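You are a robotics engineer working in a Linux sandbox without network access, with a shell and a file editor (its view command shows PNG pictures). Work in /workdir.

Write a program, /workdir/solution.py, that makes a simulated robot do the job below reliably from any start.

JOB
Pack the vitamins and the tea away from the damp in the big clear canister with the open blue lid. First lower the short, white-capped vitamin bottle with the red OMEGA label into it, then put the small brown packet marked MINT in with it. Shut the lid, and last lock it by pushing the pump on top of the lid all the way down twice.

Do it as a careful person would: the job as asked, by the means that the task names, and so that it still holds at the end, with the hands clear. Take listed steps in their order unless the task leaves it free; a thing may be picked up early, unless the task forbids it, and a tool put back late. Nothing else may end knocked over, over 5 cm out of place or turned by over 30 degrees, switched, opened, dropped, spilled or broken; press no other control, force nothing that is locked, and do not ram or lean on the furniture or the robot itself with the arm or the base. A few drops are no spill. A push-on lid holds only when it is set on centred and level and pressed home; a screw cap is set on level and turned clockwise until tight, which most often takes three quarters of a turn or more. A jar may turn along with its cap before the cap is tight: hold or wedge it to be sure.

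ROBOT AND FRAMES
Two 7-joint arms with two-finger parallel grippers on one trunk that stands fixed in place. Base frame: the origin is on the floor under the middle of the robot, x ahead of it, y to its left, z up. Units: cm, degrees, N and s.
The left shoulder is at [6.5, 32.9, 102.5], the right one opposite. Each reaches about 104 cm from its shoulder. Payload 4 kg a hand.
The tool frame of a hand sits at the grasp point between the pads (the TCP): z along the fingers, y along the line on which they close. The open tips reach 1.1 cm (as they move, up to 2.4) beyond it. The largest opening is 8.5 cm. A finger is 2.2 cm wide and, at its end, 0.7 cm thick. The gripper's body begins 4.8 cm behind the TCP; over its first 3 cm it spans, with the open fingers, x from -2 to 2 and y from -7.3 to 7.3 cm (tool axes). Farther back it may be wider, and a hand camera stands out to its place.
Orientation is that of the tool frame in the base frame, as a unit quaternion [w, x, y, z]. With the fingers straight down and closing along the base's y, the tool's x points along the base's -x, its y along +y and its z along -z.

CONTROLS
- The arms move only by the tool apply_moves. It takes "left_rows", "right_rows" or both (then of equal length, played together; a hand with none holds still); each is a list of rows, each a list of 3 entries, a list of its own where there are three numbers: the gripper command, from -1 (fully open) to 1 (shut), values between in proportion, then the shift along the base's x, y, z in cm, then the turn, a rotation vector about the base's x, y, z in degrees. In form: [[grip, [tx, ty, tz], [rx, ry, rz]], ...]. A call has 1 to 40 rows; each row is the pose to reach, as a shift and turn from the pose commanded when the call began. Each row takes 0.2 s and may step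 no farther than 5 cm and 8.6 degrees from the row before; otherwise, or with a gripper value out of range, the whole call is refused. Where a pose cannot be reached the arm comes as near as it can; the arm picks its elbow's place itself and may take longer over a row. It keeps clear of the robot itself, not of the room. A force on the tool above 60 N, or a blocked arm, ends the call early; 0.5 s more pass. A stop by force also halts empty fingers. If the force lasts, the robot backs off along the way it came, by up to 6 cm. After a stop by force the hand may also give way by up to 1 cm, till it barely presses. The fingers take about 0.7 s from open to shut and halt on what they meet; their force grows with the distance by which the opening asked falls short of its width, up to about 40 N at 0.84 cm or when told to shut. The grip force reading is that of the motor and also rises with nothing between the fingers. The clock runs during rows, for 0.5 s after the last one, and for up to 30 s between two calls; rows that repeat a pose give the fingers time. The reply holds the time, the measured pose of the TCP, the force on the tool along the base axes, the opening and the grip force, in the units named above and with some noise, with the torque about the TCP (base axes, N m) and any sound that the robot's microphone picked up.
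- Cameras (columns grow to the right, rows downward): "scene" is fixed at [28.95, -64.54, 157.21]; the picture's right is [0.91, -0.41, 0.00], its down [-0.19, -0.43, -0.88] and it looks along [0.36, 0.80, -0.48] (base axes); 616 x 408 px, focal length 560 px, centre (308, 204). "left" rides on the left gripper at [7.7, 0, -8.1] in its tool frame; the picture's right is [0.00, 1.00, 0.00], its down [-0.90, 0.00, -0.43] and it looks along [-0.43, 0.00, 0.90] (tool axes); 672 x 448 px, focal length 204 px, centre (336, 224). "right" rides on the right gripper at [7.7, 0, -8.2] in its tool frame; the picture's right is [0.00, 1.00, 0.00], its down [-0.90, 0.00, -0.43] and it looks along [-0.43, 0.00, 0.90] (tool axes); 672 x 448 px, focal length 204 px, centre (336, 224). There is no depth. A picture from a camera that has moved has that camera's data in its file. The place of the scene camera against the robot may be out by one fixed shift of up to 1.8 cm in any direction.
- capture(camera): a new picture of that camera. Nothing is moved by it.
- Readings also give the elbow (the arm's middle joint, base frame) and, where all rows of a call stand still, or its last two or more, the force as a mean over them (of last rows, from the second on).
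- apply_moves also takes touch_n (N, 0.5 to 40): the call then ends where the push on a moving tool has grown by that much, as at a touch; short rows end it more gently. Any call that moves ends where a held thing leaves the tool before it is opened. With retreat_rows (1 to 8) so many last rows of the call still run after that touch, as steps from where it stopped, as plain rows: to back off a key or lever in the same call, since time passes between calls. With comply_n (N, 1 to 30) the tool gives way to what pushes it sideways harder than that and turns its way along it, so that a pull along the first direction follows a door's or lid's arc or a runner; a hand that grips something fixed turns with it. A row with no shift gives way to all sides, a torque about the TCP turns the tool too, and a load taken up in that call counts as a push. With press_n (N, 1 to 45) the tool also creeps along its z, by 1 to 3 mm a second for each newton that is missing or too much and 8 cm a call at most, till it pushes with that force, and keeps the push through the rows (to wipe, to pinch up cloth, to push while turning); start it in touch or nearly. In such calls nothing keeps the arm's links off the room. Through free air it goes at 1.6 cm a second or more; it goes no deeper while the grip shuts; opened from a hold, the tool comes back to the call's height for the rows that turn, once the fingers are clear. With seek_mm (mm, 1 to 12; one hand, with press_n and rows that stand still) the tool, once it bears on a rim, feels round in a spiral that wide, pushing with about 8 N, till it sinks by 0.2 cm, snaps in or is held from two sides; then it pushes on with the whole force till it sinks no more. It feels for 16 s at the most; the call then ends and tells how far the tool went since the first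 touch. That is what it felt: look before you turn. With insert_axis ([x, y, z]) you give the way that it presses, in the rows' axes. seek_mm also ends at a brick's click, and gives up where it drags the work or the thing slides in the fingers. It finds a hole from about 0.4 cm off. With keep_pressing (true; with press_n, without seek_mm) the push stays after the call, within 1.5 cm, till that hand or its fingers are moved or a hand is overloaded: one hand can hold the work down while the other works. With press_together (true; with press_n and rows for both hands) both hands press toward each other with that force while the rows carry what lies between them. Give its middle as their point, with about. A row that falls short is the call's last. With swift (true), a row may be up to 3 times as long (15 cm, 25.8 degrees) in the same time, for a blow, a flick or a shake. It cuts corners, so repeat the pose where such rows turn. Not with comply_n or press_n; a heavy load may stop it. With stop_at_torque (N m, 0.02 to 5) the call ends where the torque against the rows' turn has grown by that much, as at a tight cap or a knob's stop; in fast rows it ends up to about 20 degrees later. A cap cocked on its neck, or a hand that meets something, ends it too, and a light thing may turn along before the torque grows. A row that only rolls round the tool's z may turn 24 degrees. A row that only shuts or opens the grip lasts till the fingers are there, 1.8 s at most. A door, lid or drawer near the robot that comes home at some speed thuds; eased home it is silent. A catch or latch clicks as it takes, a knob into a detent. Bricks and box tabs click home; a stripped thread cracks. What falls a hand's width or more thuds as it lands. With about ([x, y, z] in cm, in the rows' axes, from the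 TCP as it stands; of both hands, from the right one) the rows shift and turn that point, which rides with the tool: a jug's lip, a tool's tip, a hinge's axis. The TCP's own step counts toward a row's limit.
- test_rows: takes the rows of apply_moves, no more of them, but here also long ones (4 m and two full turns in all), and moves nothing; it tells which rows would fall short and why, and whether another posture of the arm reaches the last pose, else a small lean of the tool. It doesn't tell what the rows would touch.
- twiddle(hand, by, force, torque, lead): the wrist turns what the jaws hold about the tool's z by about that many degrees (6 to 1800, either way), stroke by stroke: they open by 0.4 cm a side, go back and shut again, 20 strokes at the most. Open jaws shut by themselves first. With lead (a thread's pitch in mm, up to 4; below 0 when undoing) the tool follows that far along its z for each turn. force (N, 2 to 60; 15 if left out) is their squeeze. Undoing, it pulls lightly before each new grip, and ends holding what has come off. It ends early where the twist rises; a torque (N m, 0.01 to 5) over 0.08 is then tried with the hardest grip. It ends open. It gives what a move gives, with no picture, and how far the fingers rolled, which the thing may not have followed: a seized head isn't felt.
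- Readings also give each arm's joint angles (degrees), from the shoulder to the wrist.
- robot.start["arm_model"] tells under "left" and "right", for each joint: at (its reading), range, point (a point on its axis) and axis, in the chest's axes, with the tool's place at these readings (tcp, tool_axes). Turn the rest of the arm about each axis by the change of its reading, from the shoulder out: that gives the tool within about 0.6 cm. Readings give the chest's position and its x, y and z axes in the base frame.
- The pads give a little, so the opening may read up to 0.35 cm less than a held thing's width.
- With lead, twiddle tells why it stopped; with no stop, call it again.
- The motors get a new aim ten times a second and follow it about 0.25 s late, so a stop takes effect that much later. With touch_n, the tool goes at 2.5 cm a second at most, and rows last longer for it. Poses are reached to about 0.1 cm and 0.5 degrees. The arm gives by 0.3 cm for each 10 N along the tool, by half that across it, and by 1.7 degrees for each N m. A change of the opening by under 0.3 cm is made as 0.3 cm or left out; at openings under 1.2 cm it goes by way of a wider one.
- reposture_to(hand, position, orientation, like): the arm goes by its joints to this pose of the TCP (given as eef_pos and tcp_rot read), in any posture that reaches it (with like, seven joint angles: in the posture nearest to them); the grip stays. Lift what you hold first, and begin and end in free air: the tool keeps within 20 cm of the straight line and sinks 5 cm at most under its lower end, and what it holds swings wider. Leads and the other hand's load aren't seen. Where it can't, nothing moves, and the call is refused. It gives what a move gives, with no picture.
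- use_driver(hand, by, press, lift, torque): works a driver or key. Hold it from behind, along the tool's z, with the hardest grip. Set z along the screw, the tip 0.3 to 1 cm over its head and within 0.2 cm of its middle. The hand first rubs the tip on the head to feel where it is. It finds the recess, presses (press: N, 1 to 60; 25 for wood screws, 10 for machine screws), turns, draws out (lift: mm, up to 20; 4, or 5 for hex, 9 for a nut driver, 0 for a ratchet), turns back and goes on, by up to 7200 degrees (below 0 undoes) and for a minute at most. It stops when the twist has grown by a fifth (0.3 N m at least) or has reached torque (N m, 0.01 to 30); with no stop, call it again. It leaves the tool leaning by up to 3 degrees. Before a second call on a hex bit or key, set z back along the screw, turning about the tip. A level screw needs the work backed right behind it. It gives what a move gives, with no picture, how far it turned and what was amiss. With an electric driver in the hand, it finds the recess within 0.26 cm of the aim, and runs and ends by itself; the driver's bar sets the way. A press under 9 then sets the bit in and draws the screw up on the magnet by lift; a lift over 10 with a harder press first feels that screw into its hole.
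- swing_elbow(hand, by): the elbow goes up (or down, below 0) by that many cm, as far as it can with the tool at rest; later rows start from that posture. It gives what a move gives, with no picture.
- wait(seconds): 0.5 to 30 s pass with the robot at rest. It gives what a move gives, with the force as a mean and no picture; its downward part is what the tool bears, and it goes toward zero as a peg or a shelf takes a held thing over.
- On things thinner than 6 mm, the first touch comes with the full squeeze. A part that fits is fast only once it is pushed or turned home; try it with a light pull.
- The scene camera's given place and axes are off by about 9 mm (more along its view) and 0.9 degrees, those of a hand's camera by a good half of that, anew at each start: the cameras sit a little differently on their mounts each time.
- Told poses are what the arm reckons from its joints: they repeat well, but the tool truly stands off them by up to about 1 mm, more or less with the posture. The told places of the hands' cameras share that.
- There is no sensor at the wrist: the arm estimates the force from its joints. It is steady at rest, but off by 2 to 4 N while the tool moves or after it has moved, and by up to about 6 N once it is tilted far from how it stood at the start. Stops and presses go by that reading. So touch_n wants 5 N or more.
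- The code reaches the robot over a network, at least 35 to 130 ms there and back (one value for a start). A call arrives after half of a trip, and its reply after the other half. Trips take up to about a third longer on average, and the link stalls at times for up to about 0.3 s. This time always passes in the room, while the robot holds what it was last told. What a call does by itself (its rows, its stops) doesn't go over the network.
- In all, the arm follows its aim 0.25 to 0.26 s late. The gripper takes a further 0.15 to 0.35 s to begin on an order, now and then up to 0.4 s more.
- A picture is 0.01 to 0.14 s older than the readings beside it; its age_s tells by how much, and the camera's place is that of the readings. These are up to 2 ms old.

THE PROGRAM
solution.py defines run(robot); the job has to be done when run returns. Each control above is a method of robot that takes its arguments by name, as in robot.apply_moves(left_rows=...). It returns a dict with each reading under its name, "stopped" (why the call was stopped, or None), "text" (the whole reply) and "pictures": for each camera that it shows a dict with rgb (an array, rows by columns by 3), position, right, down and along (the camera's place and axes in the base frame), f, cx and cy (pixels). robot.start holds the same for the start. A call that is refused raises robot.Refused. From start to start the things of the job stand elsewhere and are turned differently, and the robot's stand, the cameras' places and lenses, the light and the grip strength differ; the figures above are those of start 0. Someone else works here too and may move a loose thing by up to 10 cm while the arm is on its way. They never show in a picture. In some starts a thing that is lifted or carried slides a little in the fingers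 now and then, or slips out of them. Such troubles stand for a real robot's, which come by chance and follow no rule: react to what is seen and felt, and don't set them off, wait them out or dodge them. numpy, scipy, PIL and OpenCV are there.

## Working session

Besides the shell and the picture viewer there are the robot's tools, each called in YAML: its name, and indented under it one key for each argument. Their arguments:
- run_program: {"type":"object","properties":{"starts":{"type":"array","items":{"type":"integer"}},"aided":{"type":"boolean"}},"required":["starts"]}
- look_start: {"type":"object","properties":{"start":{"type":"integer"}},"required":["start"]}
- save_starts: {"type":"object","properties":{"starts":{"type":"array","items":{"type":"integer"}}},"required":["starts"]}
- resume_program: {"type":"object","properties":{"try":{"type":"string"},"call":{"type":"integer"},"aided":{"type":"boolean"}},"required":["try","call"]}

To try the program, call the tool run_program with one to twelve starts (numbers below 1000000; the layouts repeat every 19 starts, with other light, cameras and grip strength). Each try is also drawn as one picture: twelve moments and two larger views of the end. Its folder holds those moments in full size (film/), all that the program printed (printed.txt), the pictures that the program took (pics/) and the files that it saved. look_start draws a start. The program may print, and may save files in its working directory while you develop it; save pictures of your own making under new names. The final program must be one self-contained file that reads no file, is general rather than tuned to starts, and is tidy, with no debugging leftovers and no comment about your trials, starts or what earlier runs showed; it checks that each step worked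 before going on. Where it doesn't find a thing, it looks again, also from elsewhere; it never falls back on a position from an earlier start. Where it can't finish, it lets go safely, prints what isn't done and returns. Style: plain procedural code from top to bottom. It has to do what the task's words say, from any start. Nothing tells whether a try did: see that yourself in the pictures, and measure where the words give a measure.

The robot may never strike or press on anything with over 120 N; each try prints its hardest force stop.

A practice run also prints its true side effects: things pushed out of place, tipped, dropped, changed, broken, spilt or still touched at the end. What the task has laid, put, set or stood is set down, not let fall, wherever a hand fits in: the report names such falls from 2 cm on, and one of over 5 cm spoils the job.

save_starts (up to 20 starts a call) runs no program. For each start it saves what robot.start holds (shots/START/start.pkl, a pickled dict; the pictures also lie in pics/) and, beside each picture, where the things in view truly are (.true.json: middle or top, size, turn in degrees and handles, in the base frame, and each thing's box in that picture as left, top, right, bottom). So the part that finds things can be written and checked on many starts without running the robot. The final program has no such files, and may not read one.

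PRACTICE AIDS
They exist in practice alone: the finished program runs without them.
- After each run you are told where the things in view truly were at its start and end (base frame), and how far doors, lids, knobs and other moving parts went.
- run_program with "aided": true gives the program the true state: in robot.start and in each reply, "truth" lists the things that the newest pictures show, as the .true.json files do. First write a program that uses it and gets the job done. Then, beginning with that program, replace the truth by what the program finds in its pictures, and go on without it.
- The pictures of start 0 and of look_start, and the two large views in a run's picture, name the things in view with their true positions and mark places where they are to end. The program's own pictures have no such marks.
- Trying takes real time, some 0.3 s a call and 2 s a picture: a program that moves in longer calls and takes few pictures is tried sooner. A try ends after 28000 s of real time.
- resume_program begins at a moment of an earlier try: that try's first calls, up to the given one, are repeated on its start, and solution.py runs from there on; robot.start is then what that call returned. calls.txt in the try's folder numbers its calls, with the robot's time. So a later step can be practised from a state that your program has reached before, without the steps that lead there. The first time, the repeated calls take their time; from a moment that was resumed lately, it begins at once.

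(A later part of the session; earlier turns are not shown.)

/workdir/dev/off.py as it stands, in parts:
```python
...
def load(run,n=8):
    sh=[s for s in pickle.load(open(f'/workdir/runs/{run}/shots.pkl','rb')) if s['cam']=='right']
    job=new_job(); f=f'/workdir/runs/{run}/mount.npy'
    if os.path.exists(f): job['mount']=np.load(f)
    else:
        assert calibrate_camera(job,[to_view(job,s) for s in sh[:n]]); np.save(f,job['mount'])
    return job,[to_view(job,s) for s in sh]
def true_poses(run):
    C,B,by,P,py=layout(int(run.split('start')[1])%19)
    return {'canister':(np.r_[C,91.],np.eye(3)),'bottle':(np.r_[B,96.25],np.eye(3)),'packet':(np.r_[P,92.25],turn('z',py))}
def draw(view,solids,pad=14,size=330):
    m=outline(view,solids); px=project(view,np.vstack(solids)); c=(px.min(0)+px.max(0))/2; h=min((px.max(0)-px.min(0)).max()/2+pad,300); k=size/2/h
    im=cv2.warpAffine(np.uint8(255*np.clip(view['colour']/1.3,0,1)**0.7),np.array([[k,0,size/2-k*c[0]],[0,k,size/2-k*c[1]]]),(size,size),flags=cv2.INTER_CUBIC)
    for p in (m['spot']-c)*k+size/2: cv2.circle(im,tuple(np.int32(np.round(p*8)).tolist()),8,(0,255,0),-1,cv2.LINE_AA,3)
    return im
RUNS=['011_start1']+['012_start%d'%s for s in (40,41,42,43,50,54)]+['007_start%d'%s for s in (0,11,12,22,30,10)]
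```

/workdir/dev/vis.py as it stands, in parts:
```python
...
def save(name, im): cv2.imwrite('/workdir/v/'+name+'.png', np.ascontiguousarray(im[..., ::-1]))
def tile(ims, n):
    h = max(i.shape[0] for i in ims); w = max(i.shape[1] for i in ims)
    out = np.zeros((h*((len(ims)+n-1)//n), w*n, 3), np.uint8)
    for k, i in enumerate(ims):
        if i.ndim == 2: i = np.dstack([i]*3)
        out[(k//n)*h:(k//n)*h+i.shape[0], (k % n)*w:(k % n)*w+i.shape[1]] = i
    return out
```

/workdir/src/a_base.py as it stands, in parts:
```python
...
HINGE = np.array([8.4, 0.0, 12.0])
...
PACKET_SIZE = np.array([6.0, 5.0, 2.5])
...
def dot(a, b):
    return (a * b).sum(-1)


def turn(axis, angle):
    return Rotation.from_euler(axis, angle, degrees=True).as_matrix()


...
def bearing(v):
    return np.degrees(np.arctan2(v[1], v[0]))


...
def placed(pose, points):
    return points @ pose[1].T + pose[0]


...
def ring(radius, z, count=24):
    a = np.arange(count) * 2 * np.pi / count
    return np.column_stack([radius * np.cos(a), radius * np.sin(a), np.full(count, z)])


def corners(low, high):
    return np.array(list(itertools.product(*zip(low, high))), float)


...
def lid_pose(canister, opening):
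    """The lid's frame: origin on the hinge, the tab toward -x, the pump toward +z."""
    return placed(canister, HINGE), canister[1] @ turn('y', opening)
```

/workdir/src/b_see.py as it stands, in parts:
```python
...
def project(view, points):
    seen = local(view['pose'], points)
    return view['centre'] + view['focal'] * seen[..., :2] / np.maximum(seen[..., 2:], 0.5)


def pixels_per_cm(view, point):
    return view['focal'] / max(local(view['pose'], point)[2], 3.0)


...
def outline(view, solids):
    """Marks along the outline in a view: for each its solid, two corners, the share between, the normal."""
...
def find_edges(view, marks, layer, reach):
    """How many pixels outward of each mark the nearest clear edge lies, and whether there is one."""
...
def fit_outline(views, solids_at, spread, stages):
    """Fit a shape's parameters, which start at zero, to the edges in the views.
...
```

```bash
cd /workdir; cat dev/lay.py; ls runs/012_start40 runs/012_start40/pics | head -60; cat runs/012_start40/log.txt | cut -c1-190 | head -90
```

```text
import pickle, json, glob, numpy as np
def layout(s):
    T=[]
    for f in glob.glob(f'/workdir/shots/{s}/pics/*.true.json'): T+=json.load(open(f))['things']
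    C=[t['top'] for t in T if t['name']=='vacuum canister'][0]
    B=[t for t in T if t['name']=='vitamin bottle' and t['size'][2]==10.5]
    P=[t for t in T if t['name']=='mint packet']
    return np.array(C[:2]), (np.array(B[0]['centre'][:2]) if B else None), (B[0]['yaw'] if B else None), (np.array(P[0]['centre'][:2]) if P else None), (P[0]['yaw'] if P else None)
if __name__=='__main__':
    for s in range(38):
        try:
            C,B,by,P,py=layout(s); print(s,C,None if B is None else (B-C).round(1),by,None if P is None else (P-C).round(1),py)
        except Exception as e: print(s,e)
runs/012_start40:
calls.txt
film
film.png
log.txt
mount.npy
pics
printed.txt
shots.pkl
solution.py

runs/012_start40/pics:
000_left.json
000_left.png
000_right.json
000_right.png
000_scene.json
000_scene.png
007_right.json
007_right.png
011_right.json
011_right.png
013_right.json
013_right.png
016_right.json
016_right.png
018_right.json
018_right.png
020_right.json
020_right.png
023_right.json
023_right.png
025_right.json
025_right.png
028_right.json
028_right.png
036_right.json
036_right.png
041_right.json
041_right.png
044_right.json
044_right.png
048_right.json
048_right.png
056_right.json
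056_right.png
061_right.json
061_right.png
064_right.json
064_right.png
066_right.json
066_right.png
075_right.json
075_right.png
084_right.json
084_right.png
   5.3 park_arms done 5 [ 30.   -30.   118.01] y180 t0 err 0.01 F [1.2, -1.0, 0.3] w 8.52 0.0 q [ 93 -26  49  92  20 105 138]   [('bottle', [73.8, 17.2, 96.2], 0), ('packet', [59.4, 10.2, 92
  16.0 survey done 11 [ 34.91  -7.95 119.95] y15 t60 err 0.11 F [-0.2, 1.8, 0.6] w 8.52 0.0 q [ -6 -34 -42 119   4  31 -30]   [('bottle', [73.8, 17.2, 96.2], 0), ('packet', [59.4, 10.2, 92.2
  bottle {'name': 'vitamin bottle', 'centre': [73.8, 17.2, 96.2], 'size': [5.2, 5.2, 10.5], 'yaw': -40.0, 'tilt': 0, 'foot_top_z': [91.0, 101.5]}
  packet {'name': 'mint packet', 'centre': [59.4, 10.2, 92.2], 'size': [6.0, 5.0, 2.5], 'yaw': -9.0, 'tilt': 0, 'foot_top_z': [91.0, 93.5]}
    swing [-17.79, -31.2, 137.09] [-3.3, -43.1, 142.3] [ 45 -19 -22 120  53  49 -80] 3.0s [ 0.11 -0.07  0.01]
    plan_route 0.0s 1
  20.8 search/travel done 6 [ 42.63  -8.33 115.86] y30 t50 err 0.03 F [-1.2, 2.0, 1.1] w 8.52 0.1 q [ 68 -16  21 118  34  31 -37]   [('bottle', [73.8, 17.2, 96.2], 0), ('packet', [59.4, 10.2
  bottle {'name': 'vitamin bottle', 'centre': [73.8, 17.2, 96.2], 'size': [5.2, 5.2, 10.5], 'yaw': -40.0, 'tilt': 0, 'foot_top_z': [91.0, 101.5]}
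  packet {'name': 'mint packet', 'centre': [59.4, 10.2, 92.2], 'size': [6.0, 5.0, 2.5], 'yaw': -9.0, 'tilt': 0, 'foot_top_z': [91.0, 93.5]}
    plan_route 0.0s 1
  23.0 search/travel done 8 [ 44.8    5.08 115.84] y-0 t50 err 0.08 F [0.1, 0.5, 0.8] w 8.52 0.1 q [ 70  14   2  90  52  64 -87]   [('bottle', [73.8, 17.2, 96.2], 0), ('packet', [59.4, 10.2,
  bottle {'name': 'vitamin bottle', 'centre': [73.8, 17.2, 96.2], 'size': [5.2, 5.2, 10.5], 'yaw': -40.0, 'tilt': 0, 'foot_top_z': [91.0, 101.5]}
  packet {'name': 'mint packet', 'centre': [59.4, 10.2, 92.2], 'size': [6.0, 5.0, 2.5], 'yaw': -9.0, 'tilt': 0, 'foot_top_z': [91.0, 93.5]}
    plan_route 0.0s 1
  25.2 search/travel done 7 [ 48.9   14.2  116.78] y-25 t40 err 0.08 F [0.1, -0.1, 0.7] w 8.52 0.0 q [ 67  47   5  26  37 103 -78]   [('bottle', [73.8, 17.2, 96.2], 0), ('packet', [59.4, 10.
  bottle {'name': 'vitamin bottle', 'centre': [73.8, 17.2, 96.2], 'size': [5.2, 5.2, 10.5], 'yaw': -40.0, 'tilt': 0, 'foot_top_z': [91.0, 101.5]}
  packet {'name': 'mint packet', 'centre': [59.4, 10.2, 92.2], 'size': [6.0, 5.0, 2.5], 'yaw': -9.0, 'tilt': 0, 'foot_top_z': [91.0, 93.5]}
    plan_route 0.0s 1
  27.4 search/travel done 8 [ 53.9   12.52 117.24] y10 t30 err 0.16 F [-0.1, 1.1, 0.3] w 8.52 0.1 q [ 49  33  -8  45  26  80 -45]   [('bottle', [73.8, 17.2, 96.2], 0), ('packet', [59.4, 10.2
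  bottle {'name': 'vitamin bottle', 'centre': [73.8, 17.2, 96.2], 'size': [5.2, 5.2, 10.5], 'yaw': -40.0, 'tilt': 0, 'foot_top_z': [91.0, 101.5]}
  packet {'name': 'mint packet', 'centre': [59.4, 10.2, 92.2], 'size': [6.0, 5.0, 2.5], 'yaw': -9.0, 'tilt': 0, 'foot_top_z': [91.0, 93.5]}
    plan_route 0.0s 1
  30.1 search/travel done 10 [ 51.75   2.02 115.31] y60 t25 err 0.10 F [0.0, 2.6, 1.6] w 8.52 0.1 q [ 14  22 -28  67   2  70  21]   [('bottle', [73.8, 17.2, 96.2], 0), ('packet', [59.4, 10.2
  bottle {'name': 'vitamin bottle', 'centre': [73.8, 17.2, 96.2], 'size': [5.2, 5.2, 10.5], 'yaw': -40.0, 'tilt': 0, 'foot_top_z': [91.0, 101.5]}
  packet {'name': 'mint packet', 'centre': [59.4, 10.2, 92.2], 'size': [6.0, 5.0, 2.5], 'yaw': -9.0, 'tilt': 0, 'foot_top_z': [91.0, 93.5]}
    plan_route 0.0s 1
  32.1 search/travel done 7 [ 55.47  -9.03 113.22] y90 t28 err 0.07 F [0.3, 1.6, 1.0] w 8.52 0.0 q [ -9  31 -38  61  -7  82  67]   [('bottle', [73.8, 17.2, 96.2], 0), ('packet', [59.4, 10.2,
  bottle {'name': 'vitamin bottle', 'centre': [73.8, 17.2, 96.2], 'size': [5.2, 5.2, 10.5], 'yaw': -40.0, 'tilt': 0, 'foot_top_z': [91.0, 101.5]}
  packet {'name': 'mint packet', 'centre': [59.4, 10.2, 92.2], 'size': [6.0, 5.0, 2.5], 'yaw': -9.0, 'tilt': 0, 'foot_top_z': [91.0, 93.5]}
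    plan_route 0.0s 1
  35.7 search/travel done 15 [ 46.05 -11.6  113.31] y10 t25 err 0.06 F [0.6, 1.3, 0.3] w 8.52 0.0 q [ 13   4 -24  92  14  62 -30]   [('bottle', [73.8, 17.2, 96.2], 0), ('packet', [59.4, 10.2
  bottle {'name': 'vitamin bottle', 'centre': [73.8, 17.2, 96.2], 'size': [5.2, 5.2, 10.5], 'yaw': -40.0, 'tilt': 0, 'foot_top_z': [91.0, 101.5]}
  packet {'name': 'mint packet', 'centre': [59.4, 10.2, 92.2], 'size': [6.0, 5.0, 2.5], 'yaw': -9.0, 'tilt': 0, 'foot_top_z': [91.0, 93.5]}
    choose_grip 0.1s ('bottle', 'y20 t35', 35, 'room 0.68')
    plan_route 0.1s 3
  39.9 pick_up/travel done 16 [ 70.02  15.85 105.97] y20 t35 err 0.10 F [1.0, 1.3, 0.1] w 8.52 0.1 q [ 36  52 -20  35  33  64 -32]   [('bottle', [73.8, 17.2, 96.2], 0), ('packet', [59.4, 10.
  bottle {'name': 'vitamin bottle', 'centre': [73.8, 17.2, 96.2], 'size': [5.2, 5.2, 10.5], 'yaw': -40.0, 'tilt': 0, 'foot_top_z': [91.0, 101.5]}
    recheck 0.0s ('bottle', np.True_, [73.8, 17.2, 96.25])
  41.5 pick_up done 5 [ 70.12  15.89 106.08] y20 t35 err 0.06 F [-0.3, 1.3, -0.3] w 6.04 0.0 q [ 36  52 -20  35  33  64 -31]   [('bottle', [73.8, 17.2, 96.2], 0), ('packet', [59.4, 10.2, 92.
  44.9 pick_up done 14 [ 73.57  17.11 100.76] y20 t35 err 0.04 F [-0.7, 0.8, 0.9] w 6.04 0.1 q [ 37  60 -19  28  33  62 -29]   [('bottle', [73.8, 17.2, 96.2], 0), ('packet', [59.4, 10.2, 92.
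  46.4 pick_up/set_fingers done 3 [ 73.59  17.11 100.83] y20 t35 err 0.07 F [1.4, 1.1, 2.0] w 4.72 32.5 q [ 37  60 -19  27  33  63 -29]   [('bottle', [73.8, 17.3, 96.3], 0), ('packet', [59.4
  47.8 pick_up done 4 [ 73.57  17.07 102.29] y20 t35 err 0.06 F [0.3, 1.9, -1.3] w 4.72 32.5 q [ 38  60 -19  24  33  66 -28]   [('bottle', [73.8, 17.3, 97.7], 0), ('packet', [59.4, 10.2, 92.
    pick_up 0.2s True
    plan_route 0.1s 3
  54.2 lower_in/travel done 29 [ 58.88   0.66 113.72] y100 t35 err 0.05 F [0.8, 2.6, 0.1] w 4.72 32.8 q [  0  49 -59  40  11  90  62]   [('bottle', [58.8, 1.0, 109.2], 1), ('packet', [59.4, 
    recheck 0.0s ('canister', np.True_, [59.5, -3.0, 91.0])
  55.3 lower_in done 2 [ 58.92   0.59 113.71] y100 t35 err 0.06 F [0.5, 2.1, 0.5] w 4.72 32.9 q [ -1  49 -59  40  10  89  62]   [('bottle', [58.8, 0.9, 109.2], 0), ('packet', [59.4, 10.2, 92
  61.4 lower_in touch 28 [ 58.91   0.56 101.17] y100 t35 err 0.75 F [0.6, 1.7, 2.7] w 4.72 32.8 q [ -7  52 -58  62  11  69  66] stopped in row 28 (right hand): the force on the tool changed 
  62.9 lower_in/set_fingers done 3 [ 58.91   0.57 101.17] y100 t35 err 0.01 F [0.5, 2.2, 1.9] w 5.4 0.1 q [ -7  52 -58  62  11  69  66]   [('bottle', [58.8, 0.9, 96.6], 0), ('packet', [59.4,
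  66.7 lower_in done 16 [ 58.85   0.61 113.68] y100 t35 err 0.05 F [0.5, 2.0, 1.3] w 5.4 0.0 q [ -1  48 -58  40   9  89  62]   [('bottle', [58.8, 0.9, 96.6], 0), ('packet', [59.4, 10.2, 92.2
    lower_in 0.2s True
    choose_grip 0.4s ('packet', 'y-9 t40', (1, 40, -1, 0), 'room 1.10')
    swing [37.1, -34.31, 130.8] [33.32, -28.8, 134.21] [ 10  41 -17  42 -23  91  76] 2.7s [-0.01  0.02  0.02]
    plan_route 0.1s 3
  75.2 pick_up/travel done 24 [52.92 11.24 98.73] y-9 t40 err 0.05 F [0.0, 0.3, 0.2] w 8.52 0.0 q [ 77  40  31  77  21  50 -76]   [('bottle', [58.8, 0.9, 96.6], 0), ('packet', [59.4, 10.2, 9
  packet {'name': 'mint packet', 'centre': [59.4, 10.2, 92.2], 'size': [6.0, 5.0, 2.5], 'yaw': -9.0, 'tilt': 0, 'foot_top_z': [91.0, 93.5]}
    recheck 0.0s ('packet', np.True_, [59.4, 10.2, 92.25])
  76.9 pick_up done 5 [53.04 11.21 98.74] y-9 t40 err 0.08 F [-0.3, 0.1, 0.3] w 6.2 0.0 q [ 77  40  31  77  21  50 -76]   [('bottle', [58.8, 0.9, 96.6], 0), ('packet', [59.4, 10.2, 92.2], 0)
  80.2 pick_up done 14 [57.05 10.56 93.74] y-9 t40 err 0.04 F [-0.2, 0.3, 2.5] w 6.2 0.0 q [ 72  46  30  77  20  43 -76]   [('bottle', [58.8, 0.9, 96.6], 0), ('packet', [59.4, 10.2, 92.2], 0
  81.8 pick_up/set_fingers done 3 [57.04 10.56 93.76] y-9 t40 err 0.02 F [0.1, 1.0, 1.3] w 4.88 32.6 q [ 72  45  30  77  21  43 -75]   [('bottle', [58.8, 0.9, 96.6], 0), ('packet', [59.4, 10
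  83.1 pick_up done 4 [57.05 10.54 95.27] y-9 t40 err 0.02 F [1.6, -0.3, -1.4] w 4.88 33.2 q [ 72  44  30  76  20  45 -74]   [('bottle', [58.8, 0.9, 96.6], 0), ('packet', [59.4, 10.2, 93.8],
    pick_up 0.6s True
    plan_route 0.1s 3
  90.3 lower_in/travel done 32 [ 59.78  -4.72 109.23] y-81 t7 err 0.03 F [0.6, 1.2, 0.4] w 4.88 32.5 q [  40   43   31   38  -16   98 -102]   [('bottle', [58.8, 0.9, 96.6], 0), ('packet', [6
    recheck 0.0s ('canister', np.True_, [59.5, -3.0, 91.0])
  91.5 lower_in done 2 [ 59.76  -4.71 109.22] y-81 t7 err 0.04 F [1.7, 0.9, 0.7] w 4.88 32.9 q [  41   42   31   39  -15   97 -102]   [('bottle', [58.8, 0.9, 96.6], 0), ('packet', [60.1, -5.
  97.3 lower_in touch 26 [59.82 -4.61 97.09] y-81 t6 err 0.35 F [1.0, -0.4, 4.0] w 4.88 33.2 q [  42   48   31   50  -17   87 -100] stopped in row 26 (right hand): the force on the tool chan
  98.9 lower_in/set_fingers done 3 [59.82 -4.61 97.09] y-81 t6 err 0.00 F [1.0, -0.3, 3.2] w 5.56 0.1 q [  42   48   31   50  -17   87 -100]   [('bottle', [58.8, 0.9, 96.6], 0), ('packet', [
 102.6 lower_in done 15 [ 59.76  -4.76 109.25] y-81 t7 err 0.06 F [1.4, 0.0, -0.7] w 5.6 0.1 q [  41   42   32   39  -16   98 -101]   [('bottle', [58.8, 0.9, 96.6], 0), ('packet', [59.8, -5.
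    lower_in 0.5s True
    plan_route 0.1s 3
 107.3 shut_lid/travel done 20 [ 67.56 -11.99 120.48] y160 t90 err 0.07 F [-1.4, 3.4, 2.6] w 3.0 0.1 q [ -4  36   9  86 -99  85 -68]   [('bottle', [58.8, 0.9, 96.6], 0), ('packet', [59.8, -5
 111.3 shut_lid done 17 [ 70.24  -4.45 120.43] y158 t90 err 0.07 F [-1.7, 3.0, 2.9] w 2.96 0.0 q [   4   38    8   81 -103   77  -70]   [('bottle', [58.8, 0.9, 96.6], 0), ('packet', [59.8, -
 116.0 shut_lid done 20 [ 54.16  -4.51 114.93] y-20 t90 err 0.11 F [-1.0, 4.2, 3.1] w 3.0 0.3 q [   7   26   11  117 -107   83    9]   [('bottle', [58.8, 0.9, 96.6], 0), ('packet', [59.8, -5
 119.6 shut_lid done 15 [ 50.02  -4.54 106.3 ] y-20 t90 err 0.07 F [-0.6, 4.6, 2.4] w 3.0 0.3 q [   8   36   12  128 -109   92   60]   [('bottle', [58.8, 0.9, 96.6], 0), ('packet', [59.8, -5
 123.7 shut_lid done 18 [ 49.67  -4.52 102.53] y-20 t90 err 0.07 F [-1.1, 3.8, 4.3] w 3.0 0.0 q [   8   43   13  129 -110   95   80]   [('bottle', [58.8, 0.9, 96.6], 0), ('packet', [59.8, -5
 126.1 shut_lid done 9 [ 46.86 -11.98 102.45] y-20 t90 err 0.09 F [-1.2, 4.3, 2.4] w 3.0 0.1 q [ -3  43  17 133 -96 101  84]   [('bottle', [58.8, 0.9, 96.6], 0), ('packet', [59.8, -5.0, 92.6
    plan_route 0.1s 3
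 131.0 pump/travel done 19 [ 59.71  -2.91 115.42] y35 t18 err 0.06 F [-0.4, -0.1, 2.4] w 0.0 26.7 q [ 38  30  22  50 -16  84  13]   [('bottle', [58.8, 0.9, 96.6], 0), ('packet', [59.8, -5.0,
 134.9 pump done 17 [ 59.71  -2.89 110.96] y35 t19 err 1.57 F [0.1, 1.3, 21.4] w 0.0 23.2 q [ 40  29  24  60 -16  74  16]   [('bottle', [58.8, 0.9, 96.6], 0), ('packet', [59.8, -5.0, 92.6], 
 137.1 pump done 8 [ 59.65  -2.83 113.83] y35 t17 err 1.56 F [1.6, 0.5, -0.7] w 0.0 26.7 q [ 39  31  23  52 -16  83  14]   [('bottle', [58.8, 0.9, 96.6], 0), ('packet', [59.8, -5.0, 92.6], 0
 140.4 pump touch 13 [ 59.6   -2.92 111.55] y35 t19 err 2.16 F [-0.8, 1.0, 10.4] w 0.0 23.3 q [ 40  29  23  60 -16  74  15] stopped in row 13 (right hand): the force on the tool changed by a
 142.3 pump done 7 [ 59.7   -2.89 114.71] y35 t18 err 0.68 F [-0.6, 0.7, -0.8] w 0.0 26.7 q [ 38  31  22  50 -16  84  14]   [('bottle', [58.8, 0.9, 96.6], 0), ('packet', [59.8, -5.0, 92.6], 
 144.1 pump done 6 [ 51.67  -6.9  123.47] y35 t18 err 0.08 F [1.9, 1.4, 0.3] w 0.0 26.0 q [ 41  19  22  52 -12  92  12]   [('bottle', [58.8, 0.9, 96.6], 0), ('packet', [59.8, -5.0, 92.6], 0)
```

```bash
cd /workdir/dev; cat > t2.py <<'E'
from off import *
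job,V=load('012_start40')
print(len(V),[v['tag'] for v in V])
save('a',tile([v['rgb'] for v in V[:9]],3))
for t in V[1]['truth']: print(t)
E
python3 t2.py
```

```text
19 ['survey', 'search', 'search', 'search', 'search', 'search', 'search', 'search', 'recheck', 'recheck', 'lower_in', 'lower_in', 'recheck', 'recheck', 'lower_in', 'lower_in', 'shut_lid', 'shut_lid', 'pump']
{'name': 'vitamin bottle', 'centre': [73.8, 17.2, 96.2], 'size': [5.2, 5.2, 10.5], 'yaw': -40.0, 'tilt': 0, 'foot_top_z': [91.0, 101.5]}
{'name': 'vacuum canister', 'top': [59.5, -3.0, 91.5], 'size': [10.0, 10.0], 'yaw': -90.0}
{'name': 'mint packet', 'centre': [59.4, 10.2, 92.2], 'size': [6.0, 5.0, 2.5], 'yaw': -9.0, 'tilt': 0, 'foot_top_z': [91.0, 93.5]}
{'name': 'vacuum canister lid', 'centre': [69.5, -3.0, 111.5], 'handles': [[70.8, -3.0, 120.4]], 'moves': 'turns', 'axis': [0.0, 1.0, 0.0], 'pivot': [67.9, -3.0, 103.0], 'now': 100.0, 'shut_open': [0.0, 100.0]}
{'name': 'vacuum canister pump', 'centre': [76.6, -3.0, 110.0], 'moves': 'slides', 'axis': [-0.98, 0.0, 0.17], 'now': -0.0, 'shut_open': [0.0, 2.5]}
{'name': 'vacuum canister', 'centre': [60.3, -3.0, 96.9], 'size': [15.0, 16.5, 11.8], 'yaw': -90.0, 'tilt': 0, 'foot_top_z': [91.0, 102.8]}
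{'name': 'fridge magnet', 'centre': [49.1, 61.1, 115.4], 'size': [8.8, 2.7, 0.7], 'yaw': -90.0, 'tilt': 90, 'foot_top_z': [114.1, 116.8]}
{'name': 'fridge magnet', 'centre': [49.1, 55.5, 105.0], 'size': [6.5, 6.5, 0.7], 'yaw': -90.0, 'tilt': 90, 'foot_top_z': [101.3, 108.7]}
{'name': 'fridge magnet', 'centre': [49.1, 63.6, 105.0], 'size': [7.5, 6.5, 0.7], 'yaw': -90.0, 'tilt': 90, 'foot_top_z': [101.3, 108.7]}
{'name': 'fridge magnet', 'centre': [49.1, 70.4, 105.0], 'size': [3.8, 7.5, 0.7], 'yaw': -90.0, 'tilt': 90, 'foot_top_z': [101.1, 108.8]}
{'name': 'fridge magnet', 'centre': [49.1, 65.4, 97.0], 'size': [5.1, 7.5, 0.7], 'yaw': -90.0, 'tilt': 90, 'foot_top_z': [93.2, 100.8]}
{'name': 'vitamin bottle', 'centre': [62.8, 18.5, 96.5], 'size': [5.2, 5.2, 11.0], 'yaw': -40.0, 'tilt': 0, 'foot_top_z': [91.0, 102.0]}
{'name': 'fridge door', 'centre': [52.6, 71.6, 125.2], 'handles': [[44.5, 95.0, 92.4]], 'moves': 'turns', 'axis': [0.0, 0.0, 1.0], 'pivot': [51.5, 44.7, 125.5], 'now': 0.0, 'shut_open': [0.0, 112.0]}
{'name': 'fridge magnet', 'centre': [49.1, 53.8, 89.0], 'size': [4.5, 7.5, 0.7], 'yaw': -90.0, 'tilt': 90, 'foot_top_z': [85.1, 92.9]}
{'name': 'fridge magnet', 'centre': [49.1, 60.8, 89.9], 'size': [7.5, 2.9, 0.7], 'yaw': -90.0, 'tilt': 90, 'foot_top_z': [88.0, 91.8]}
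{'name': 'hob power key', 'centre': [60.1, -34.8, 91.6], 'handles': [[60.1, -34.8, 91.8]], 'moves': 'slides', 'axis': [0.0, 0.0, -1.0], 'now': -0.0, 'shut_open': [0.0, 0.2]}
```

View /workdir/v/a.png

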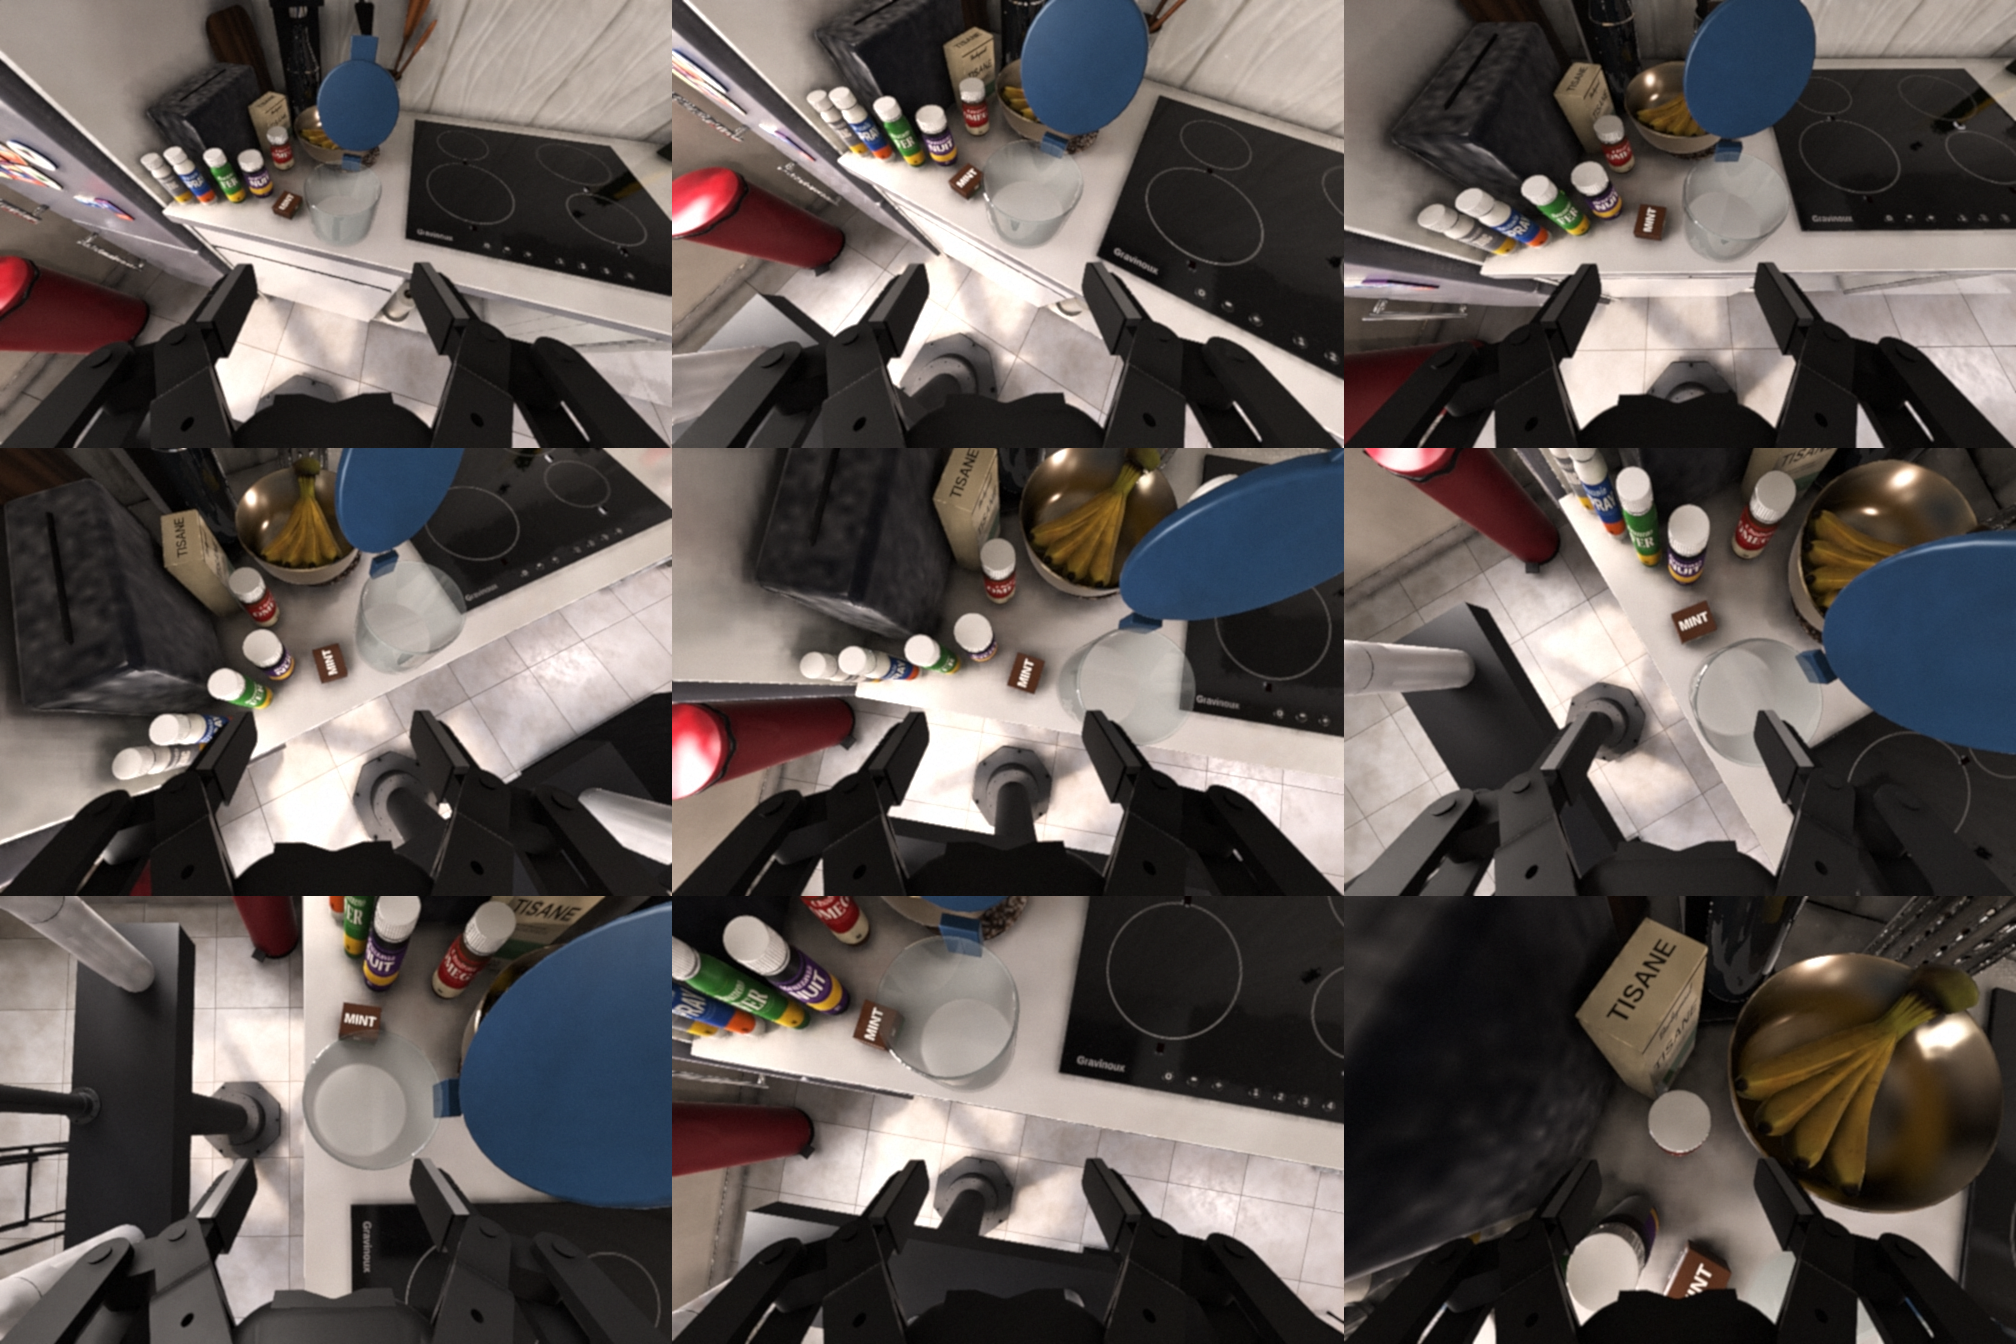

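```bash
cd /workdir/dev; cat > t3.py <<'E'
from off import *
import off
A=[];B=[];Pk=[]
for run in RUNS:
    job,V=load(run); T=true_poses(run); V=[v for v in V if v['tag'] in ('survey','search',None)][:8]
    def lid(c):
        l=lid_pose(T['canister'],100+c[14])
        prof=[(7.45+c[0],-0.9+c[1]),(7.45+c[0],0.2+c[2]),(6.9+c[3],0.6+c[4])]
        tab=((-18.4+c[5],-2-c[6],-0.6+c[7]),(-15,2+c[6],0.2+c[8]))
        h=((7.5+c[9],-2-c[10],9.5+c[11]),(9.3+c[12],2+c[10],12.5+c[13]))
        return [placed(l,np.vstack([ring(*x,48) for x in prof])-(8.4+c[15],0,0)),placed(l,corners(*tab)),placed(T['canister'],corners(*h))]
    t=time.time()
    c,s=fit_outline(V,lid,np.r_[np.full(14,0.3),0.01,0.3],[('colour',0.5),('colour',0.25),('colour',0.15)])
    A.append(c)
    def bot(c):
        return [placed(T['bottle'],np.vstack([ring(r,z-5.25,32) for r,z in part])) for part in ([(2.6+c[0],0.1+c[1]),(2.6+c[0],8+c[2])],[(2.4+c[3],8.5+c[4]),(2.4+c[3],10.5+c[5])])]
    c2,s2=fit_outline(V,bot,np.full(6,0.3),[('colour',0.4),('colour',0.25),('colour',0.15)]); B.append(c2)
    def pk(c): return [placed(T['packet'],corners(-PACKET_SIZE/2-[c[0],c[1],c[2]],PACKET_SIZE/2+[c[0],c[1],c[3]]))]
    c3,s3=fit_outline(V,pk,np.full(4,0.3),[('colour',0.4),('colour',0.25),('colour',0.15)]); Pk.append(c3)
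    print(run,len(V),'%.1f'%(time.time()-t),np.nanmean(s).round(2),np.nanmean(s2).round(2),np.nanmean(s3).round(2))
for X in (A,B,Pk): print(np.median(X,0)); print(np.std(X,0))
E
python3 t3.py
```

```text
011_start1 8 0.4 0.88 0.75 0.73
012_start40 8 0.3 0.97 0.71 0.71
012_start41 8 0.3 0.97 0.85 0.94
012_start42 8 0.3 0.92 0.68 0.75
012_start43 7 0.3 0.93 0.78 0.77
012_start50 8 0.4 0.85 0.74 0.94
012_start54 8 0.3 0.97 0.89 0.95
007_start0 1 0.1 0.93 0.62 1.0
007_start11 1 0.1 0.96 0.75 0.88
007_start12 1 0.1 0.9 0.9 1.0
007_start22 1 0.1 0.9 0.66 0.91
007_start30 1 0.1 0.94 0.65 0.94
007_start10 1 0.1 0.95 0.67 0.98
[-0.12  0.11  0.17  0.    0.    0.09 -0.08  0.04 -0.    0.05 -0.1  -0.83 -0.03 -0.25 -0.   -0.02]
[0.07 0.36 0.32 0.   0.   0.11 0.07 0.36 0.14 0.26 0.04 0.47 0.2  0.36 0.   0.15]
[-0.1  -0.04 -0.   -0.05  0.   -0.11]
[0.08 0.18 0.31 0.09 0.   0.12]
[-0.04 -0.09  0.03 -0.17]
[0.08 0.05 0.23 0.13]
```

```bash
cd /workdir/dev; cat > t2.py <<'E'
from off import *
job,V=load('007_start11'); print([v['tag'] for v in V])
job,V=load('012_start41')
save('a',tile([v['rgb'] for v in V[9:19]],3))
E
python3 t2.py
```

```text
['survey', '(-18, -6, 127)', '(-16, 6, 127)', '(-13, 16, 127)', '(-7, 12, 128)', '(-6, 8, 126)', '(-4, -3, 124)', '(1, -14, 126)', '(-10, -8, 124)']
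```

View /workdir/v/a.png

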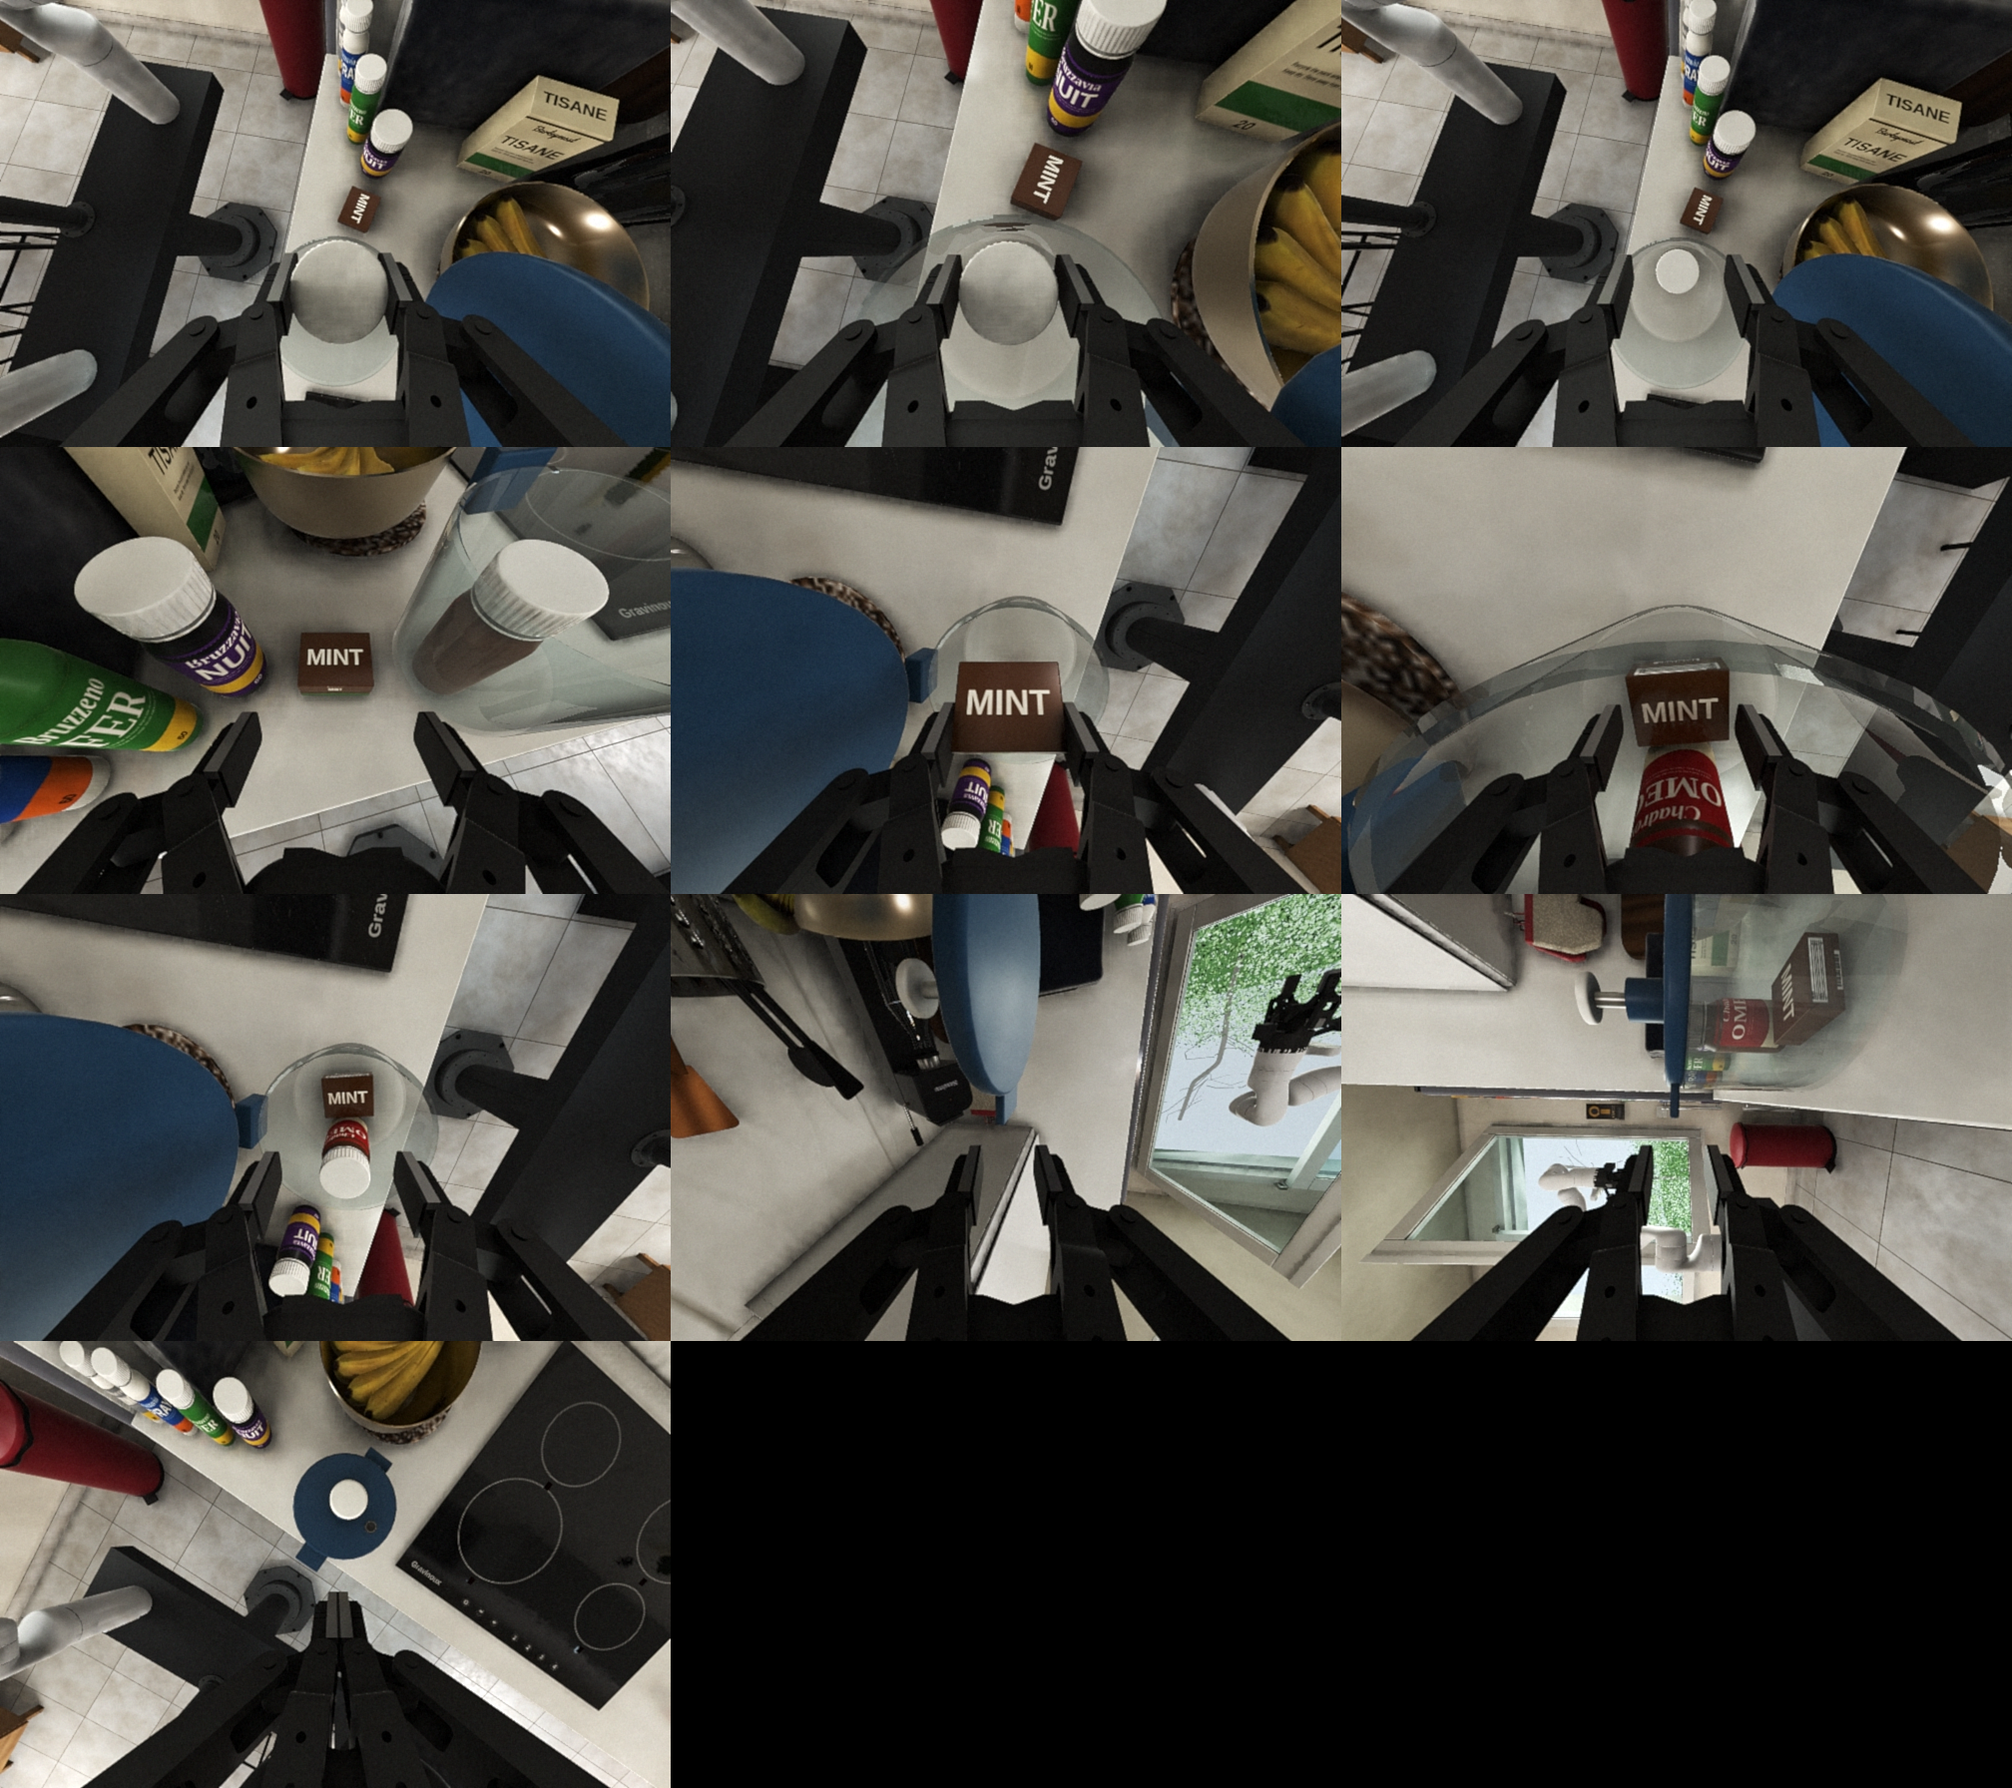

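```bash
cd /workdir/dev; cat > t3.py <<'E'
from off import *
D=[]
for run in RUNS:
    job,V=load(run); T=true_poses(run)
    for k,v in enumerate(V):
        L=[t for t in v['truth'] or [] if t['name']=='vacuum canister lid']
        v['survey']=v['tag'] not in ('recheck','lower_in','shut_lid','pump')
        v['open']=100 if v['survey'] else (L[0]['now'] if L else None)
        v['can']=T['canister'] if v['survey'] else (L and (np.array(L[0]['pivot'])-turn('z',bearing(np.array(L[0]['axis']))-90)@HINGE,turn('z',bearing(np.array(L[0]['axis']))-90)))
        v['T']=T; D.append(v)
def joint(views,model,n,sp=0.3):
    c=np.zeros(n)
    for reach in (0.4,0.25,0.15,0.15):
        M=[]
        for v in views:
            s=model(v,c); m=outline(v,s); sc=pixels_per_cm(v,s[0].mean(0))
            if len(m['spot'])<8: continue
            o,f=find_edges(v,m,'colour',max(reach*sc,2)); m['edge']=m['spot']+o[:,None]*m['normal']; M.append((v,{k:x[f] for k,x in m.items()},0.3+0.06*sc))
        def res(c):
            out=[]
            for v,m,nz in M:
                p=np.vstack(model(v,c)); a,b=project(v,p[m['a']]),project(v,p[m['b']]); out.append(dot(a+m['share']*(b-a)-m['edge'],m['normal'])/nz)
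            return np.r_[np.concatenate(out),c/sp]
        c=least_squares(res,c,loss='cauchy',max_nfev=10).x
    return c
def lid(v,c):
    l=lid_pose(v['can'],v['open'])
    prof=[(7.2+c[0],-0.9+c[1]),(7.4+c[15],-0.5+c[16]),(7.4+c[15],0.2+c[2]),(6.9+c[3],0.6+c[4])]
    tab=((-18.4+c[5],-2-c[6],-0.6+c[7]),(-15,2+c[6],0.2+c[8]))
    h=((7.5+c[9],-2-c[10],9.5+c[11]),(9.3+c[12],2+c[10],12.5+c[13]))
    return [placed(l,np.vstack([ring(*x,48) for x in prof])-(8.4+c[14],0,0)),placed(l,corners(*tab)),placed(v['can'],corners(*h))]
VV=[v for v in D if v['open'] is not None]
c=joint(VV,lid,17); print(c)
print([(7.2+c[0],-0.9+c[1]),(7.4+c[15],-0.5+c[16]),(7.4+c[15],0.2+c[2]),(6.9+c[3],0.6+c[4])],((-18.4+c[5],-2-c[6],-0.6+c[7]),(-15,2+c[6],0.2+c[8])),((7.5+c[9],-2-c[10],9.5+c[11]),(9.3+c[12],2+c[10],12.5+c[13])))
job,V=load('012_start41'); S=[v for v in D if v['T']['packet'][0][0]==true_poses('012_start41')['packet'][0][0] and v['open'] is not None]
ims=[draw(v,lid(v,c),size=400) for v in [S[k] for k in (0,3,5,6,-4,-3,-2,-1)]]
def bot(v,c): return [placed(v['T']['bottle'],np.vstack([ring(r,z-5.25,32) for r,z in part])) for part in ([(2.6+c[0],0.1+c[1]),(2.6+c[0],7.5+c[2])],[(2.4+c[3],8.5+c[4]),(2.4+c[3],10.5+c[5])])]
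c=joint([v for v in D if v['survey']],bot,6); print(c)
ims+=[draw(v,bot(v,c),size=400) for v in S[1:5]]
def pk(v,c): return [placed(v['T']['packet'],corners(-PACKET_SIZE/2-[c[0],c[1],c[2]],PACKET_SIZE/2+[c[0],c[1],c[3]]))]
print(joint([v for v in D if v['survey']],pk,4))
save('a',tile(ims,4))
E
time python3 t3.py
```

```text
[-0.11 -0.03  0.16  0.35 -0.06  0.07 -0.07 -0.04 -0.1   0.11 -0.08 -1.06 -0.28 -0.9  -0.07 -0.04 -0.12]
[(np.float64(7.089233080557212), np.float64(-0.9307611585179093)), (np.float64(7.36364063230361), np.float64(-0.624182152619039)), (np.float64(7.36364063230361), np.float64(0.36251519837746987)), (np.float64(7.2544685118320436), np.float64(0.5431186522160516))] ((np.float64(-18.33187890784634), np.float64(-1.9309579415540734), np.float64(-0.640788610017942)), (-15, np.float64(1.9309579415540734), np.float64(0.10261821654933331))) ((np.float64(7.608126570769761), np.float64(-1.9227083202591164), np.float64(8.44203264564618)), (np.float64(9.016614754836896), np.float64(1.9227083202591164), np.float64(11.596598135112721)))
[-0.1  -0.02 -0.13 -0.03  0.05 -0.13]
[-0.03 -0.08 -0.02 -0.15]
real	0m17.730s
user	0m19.895s
sys	0m1.875s
```

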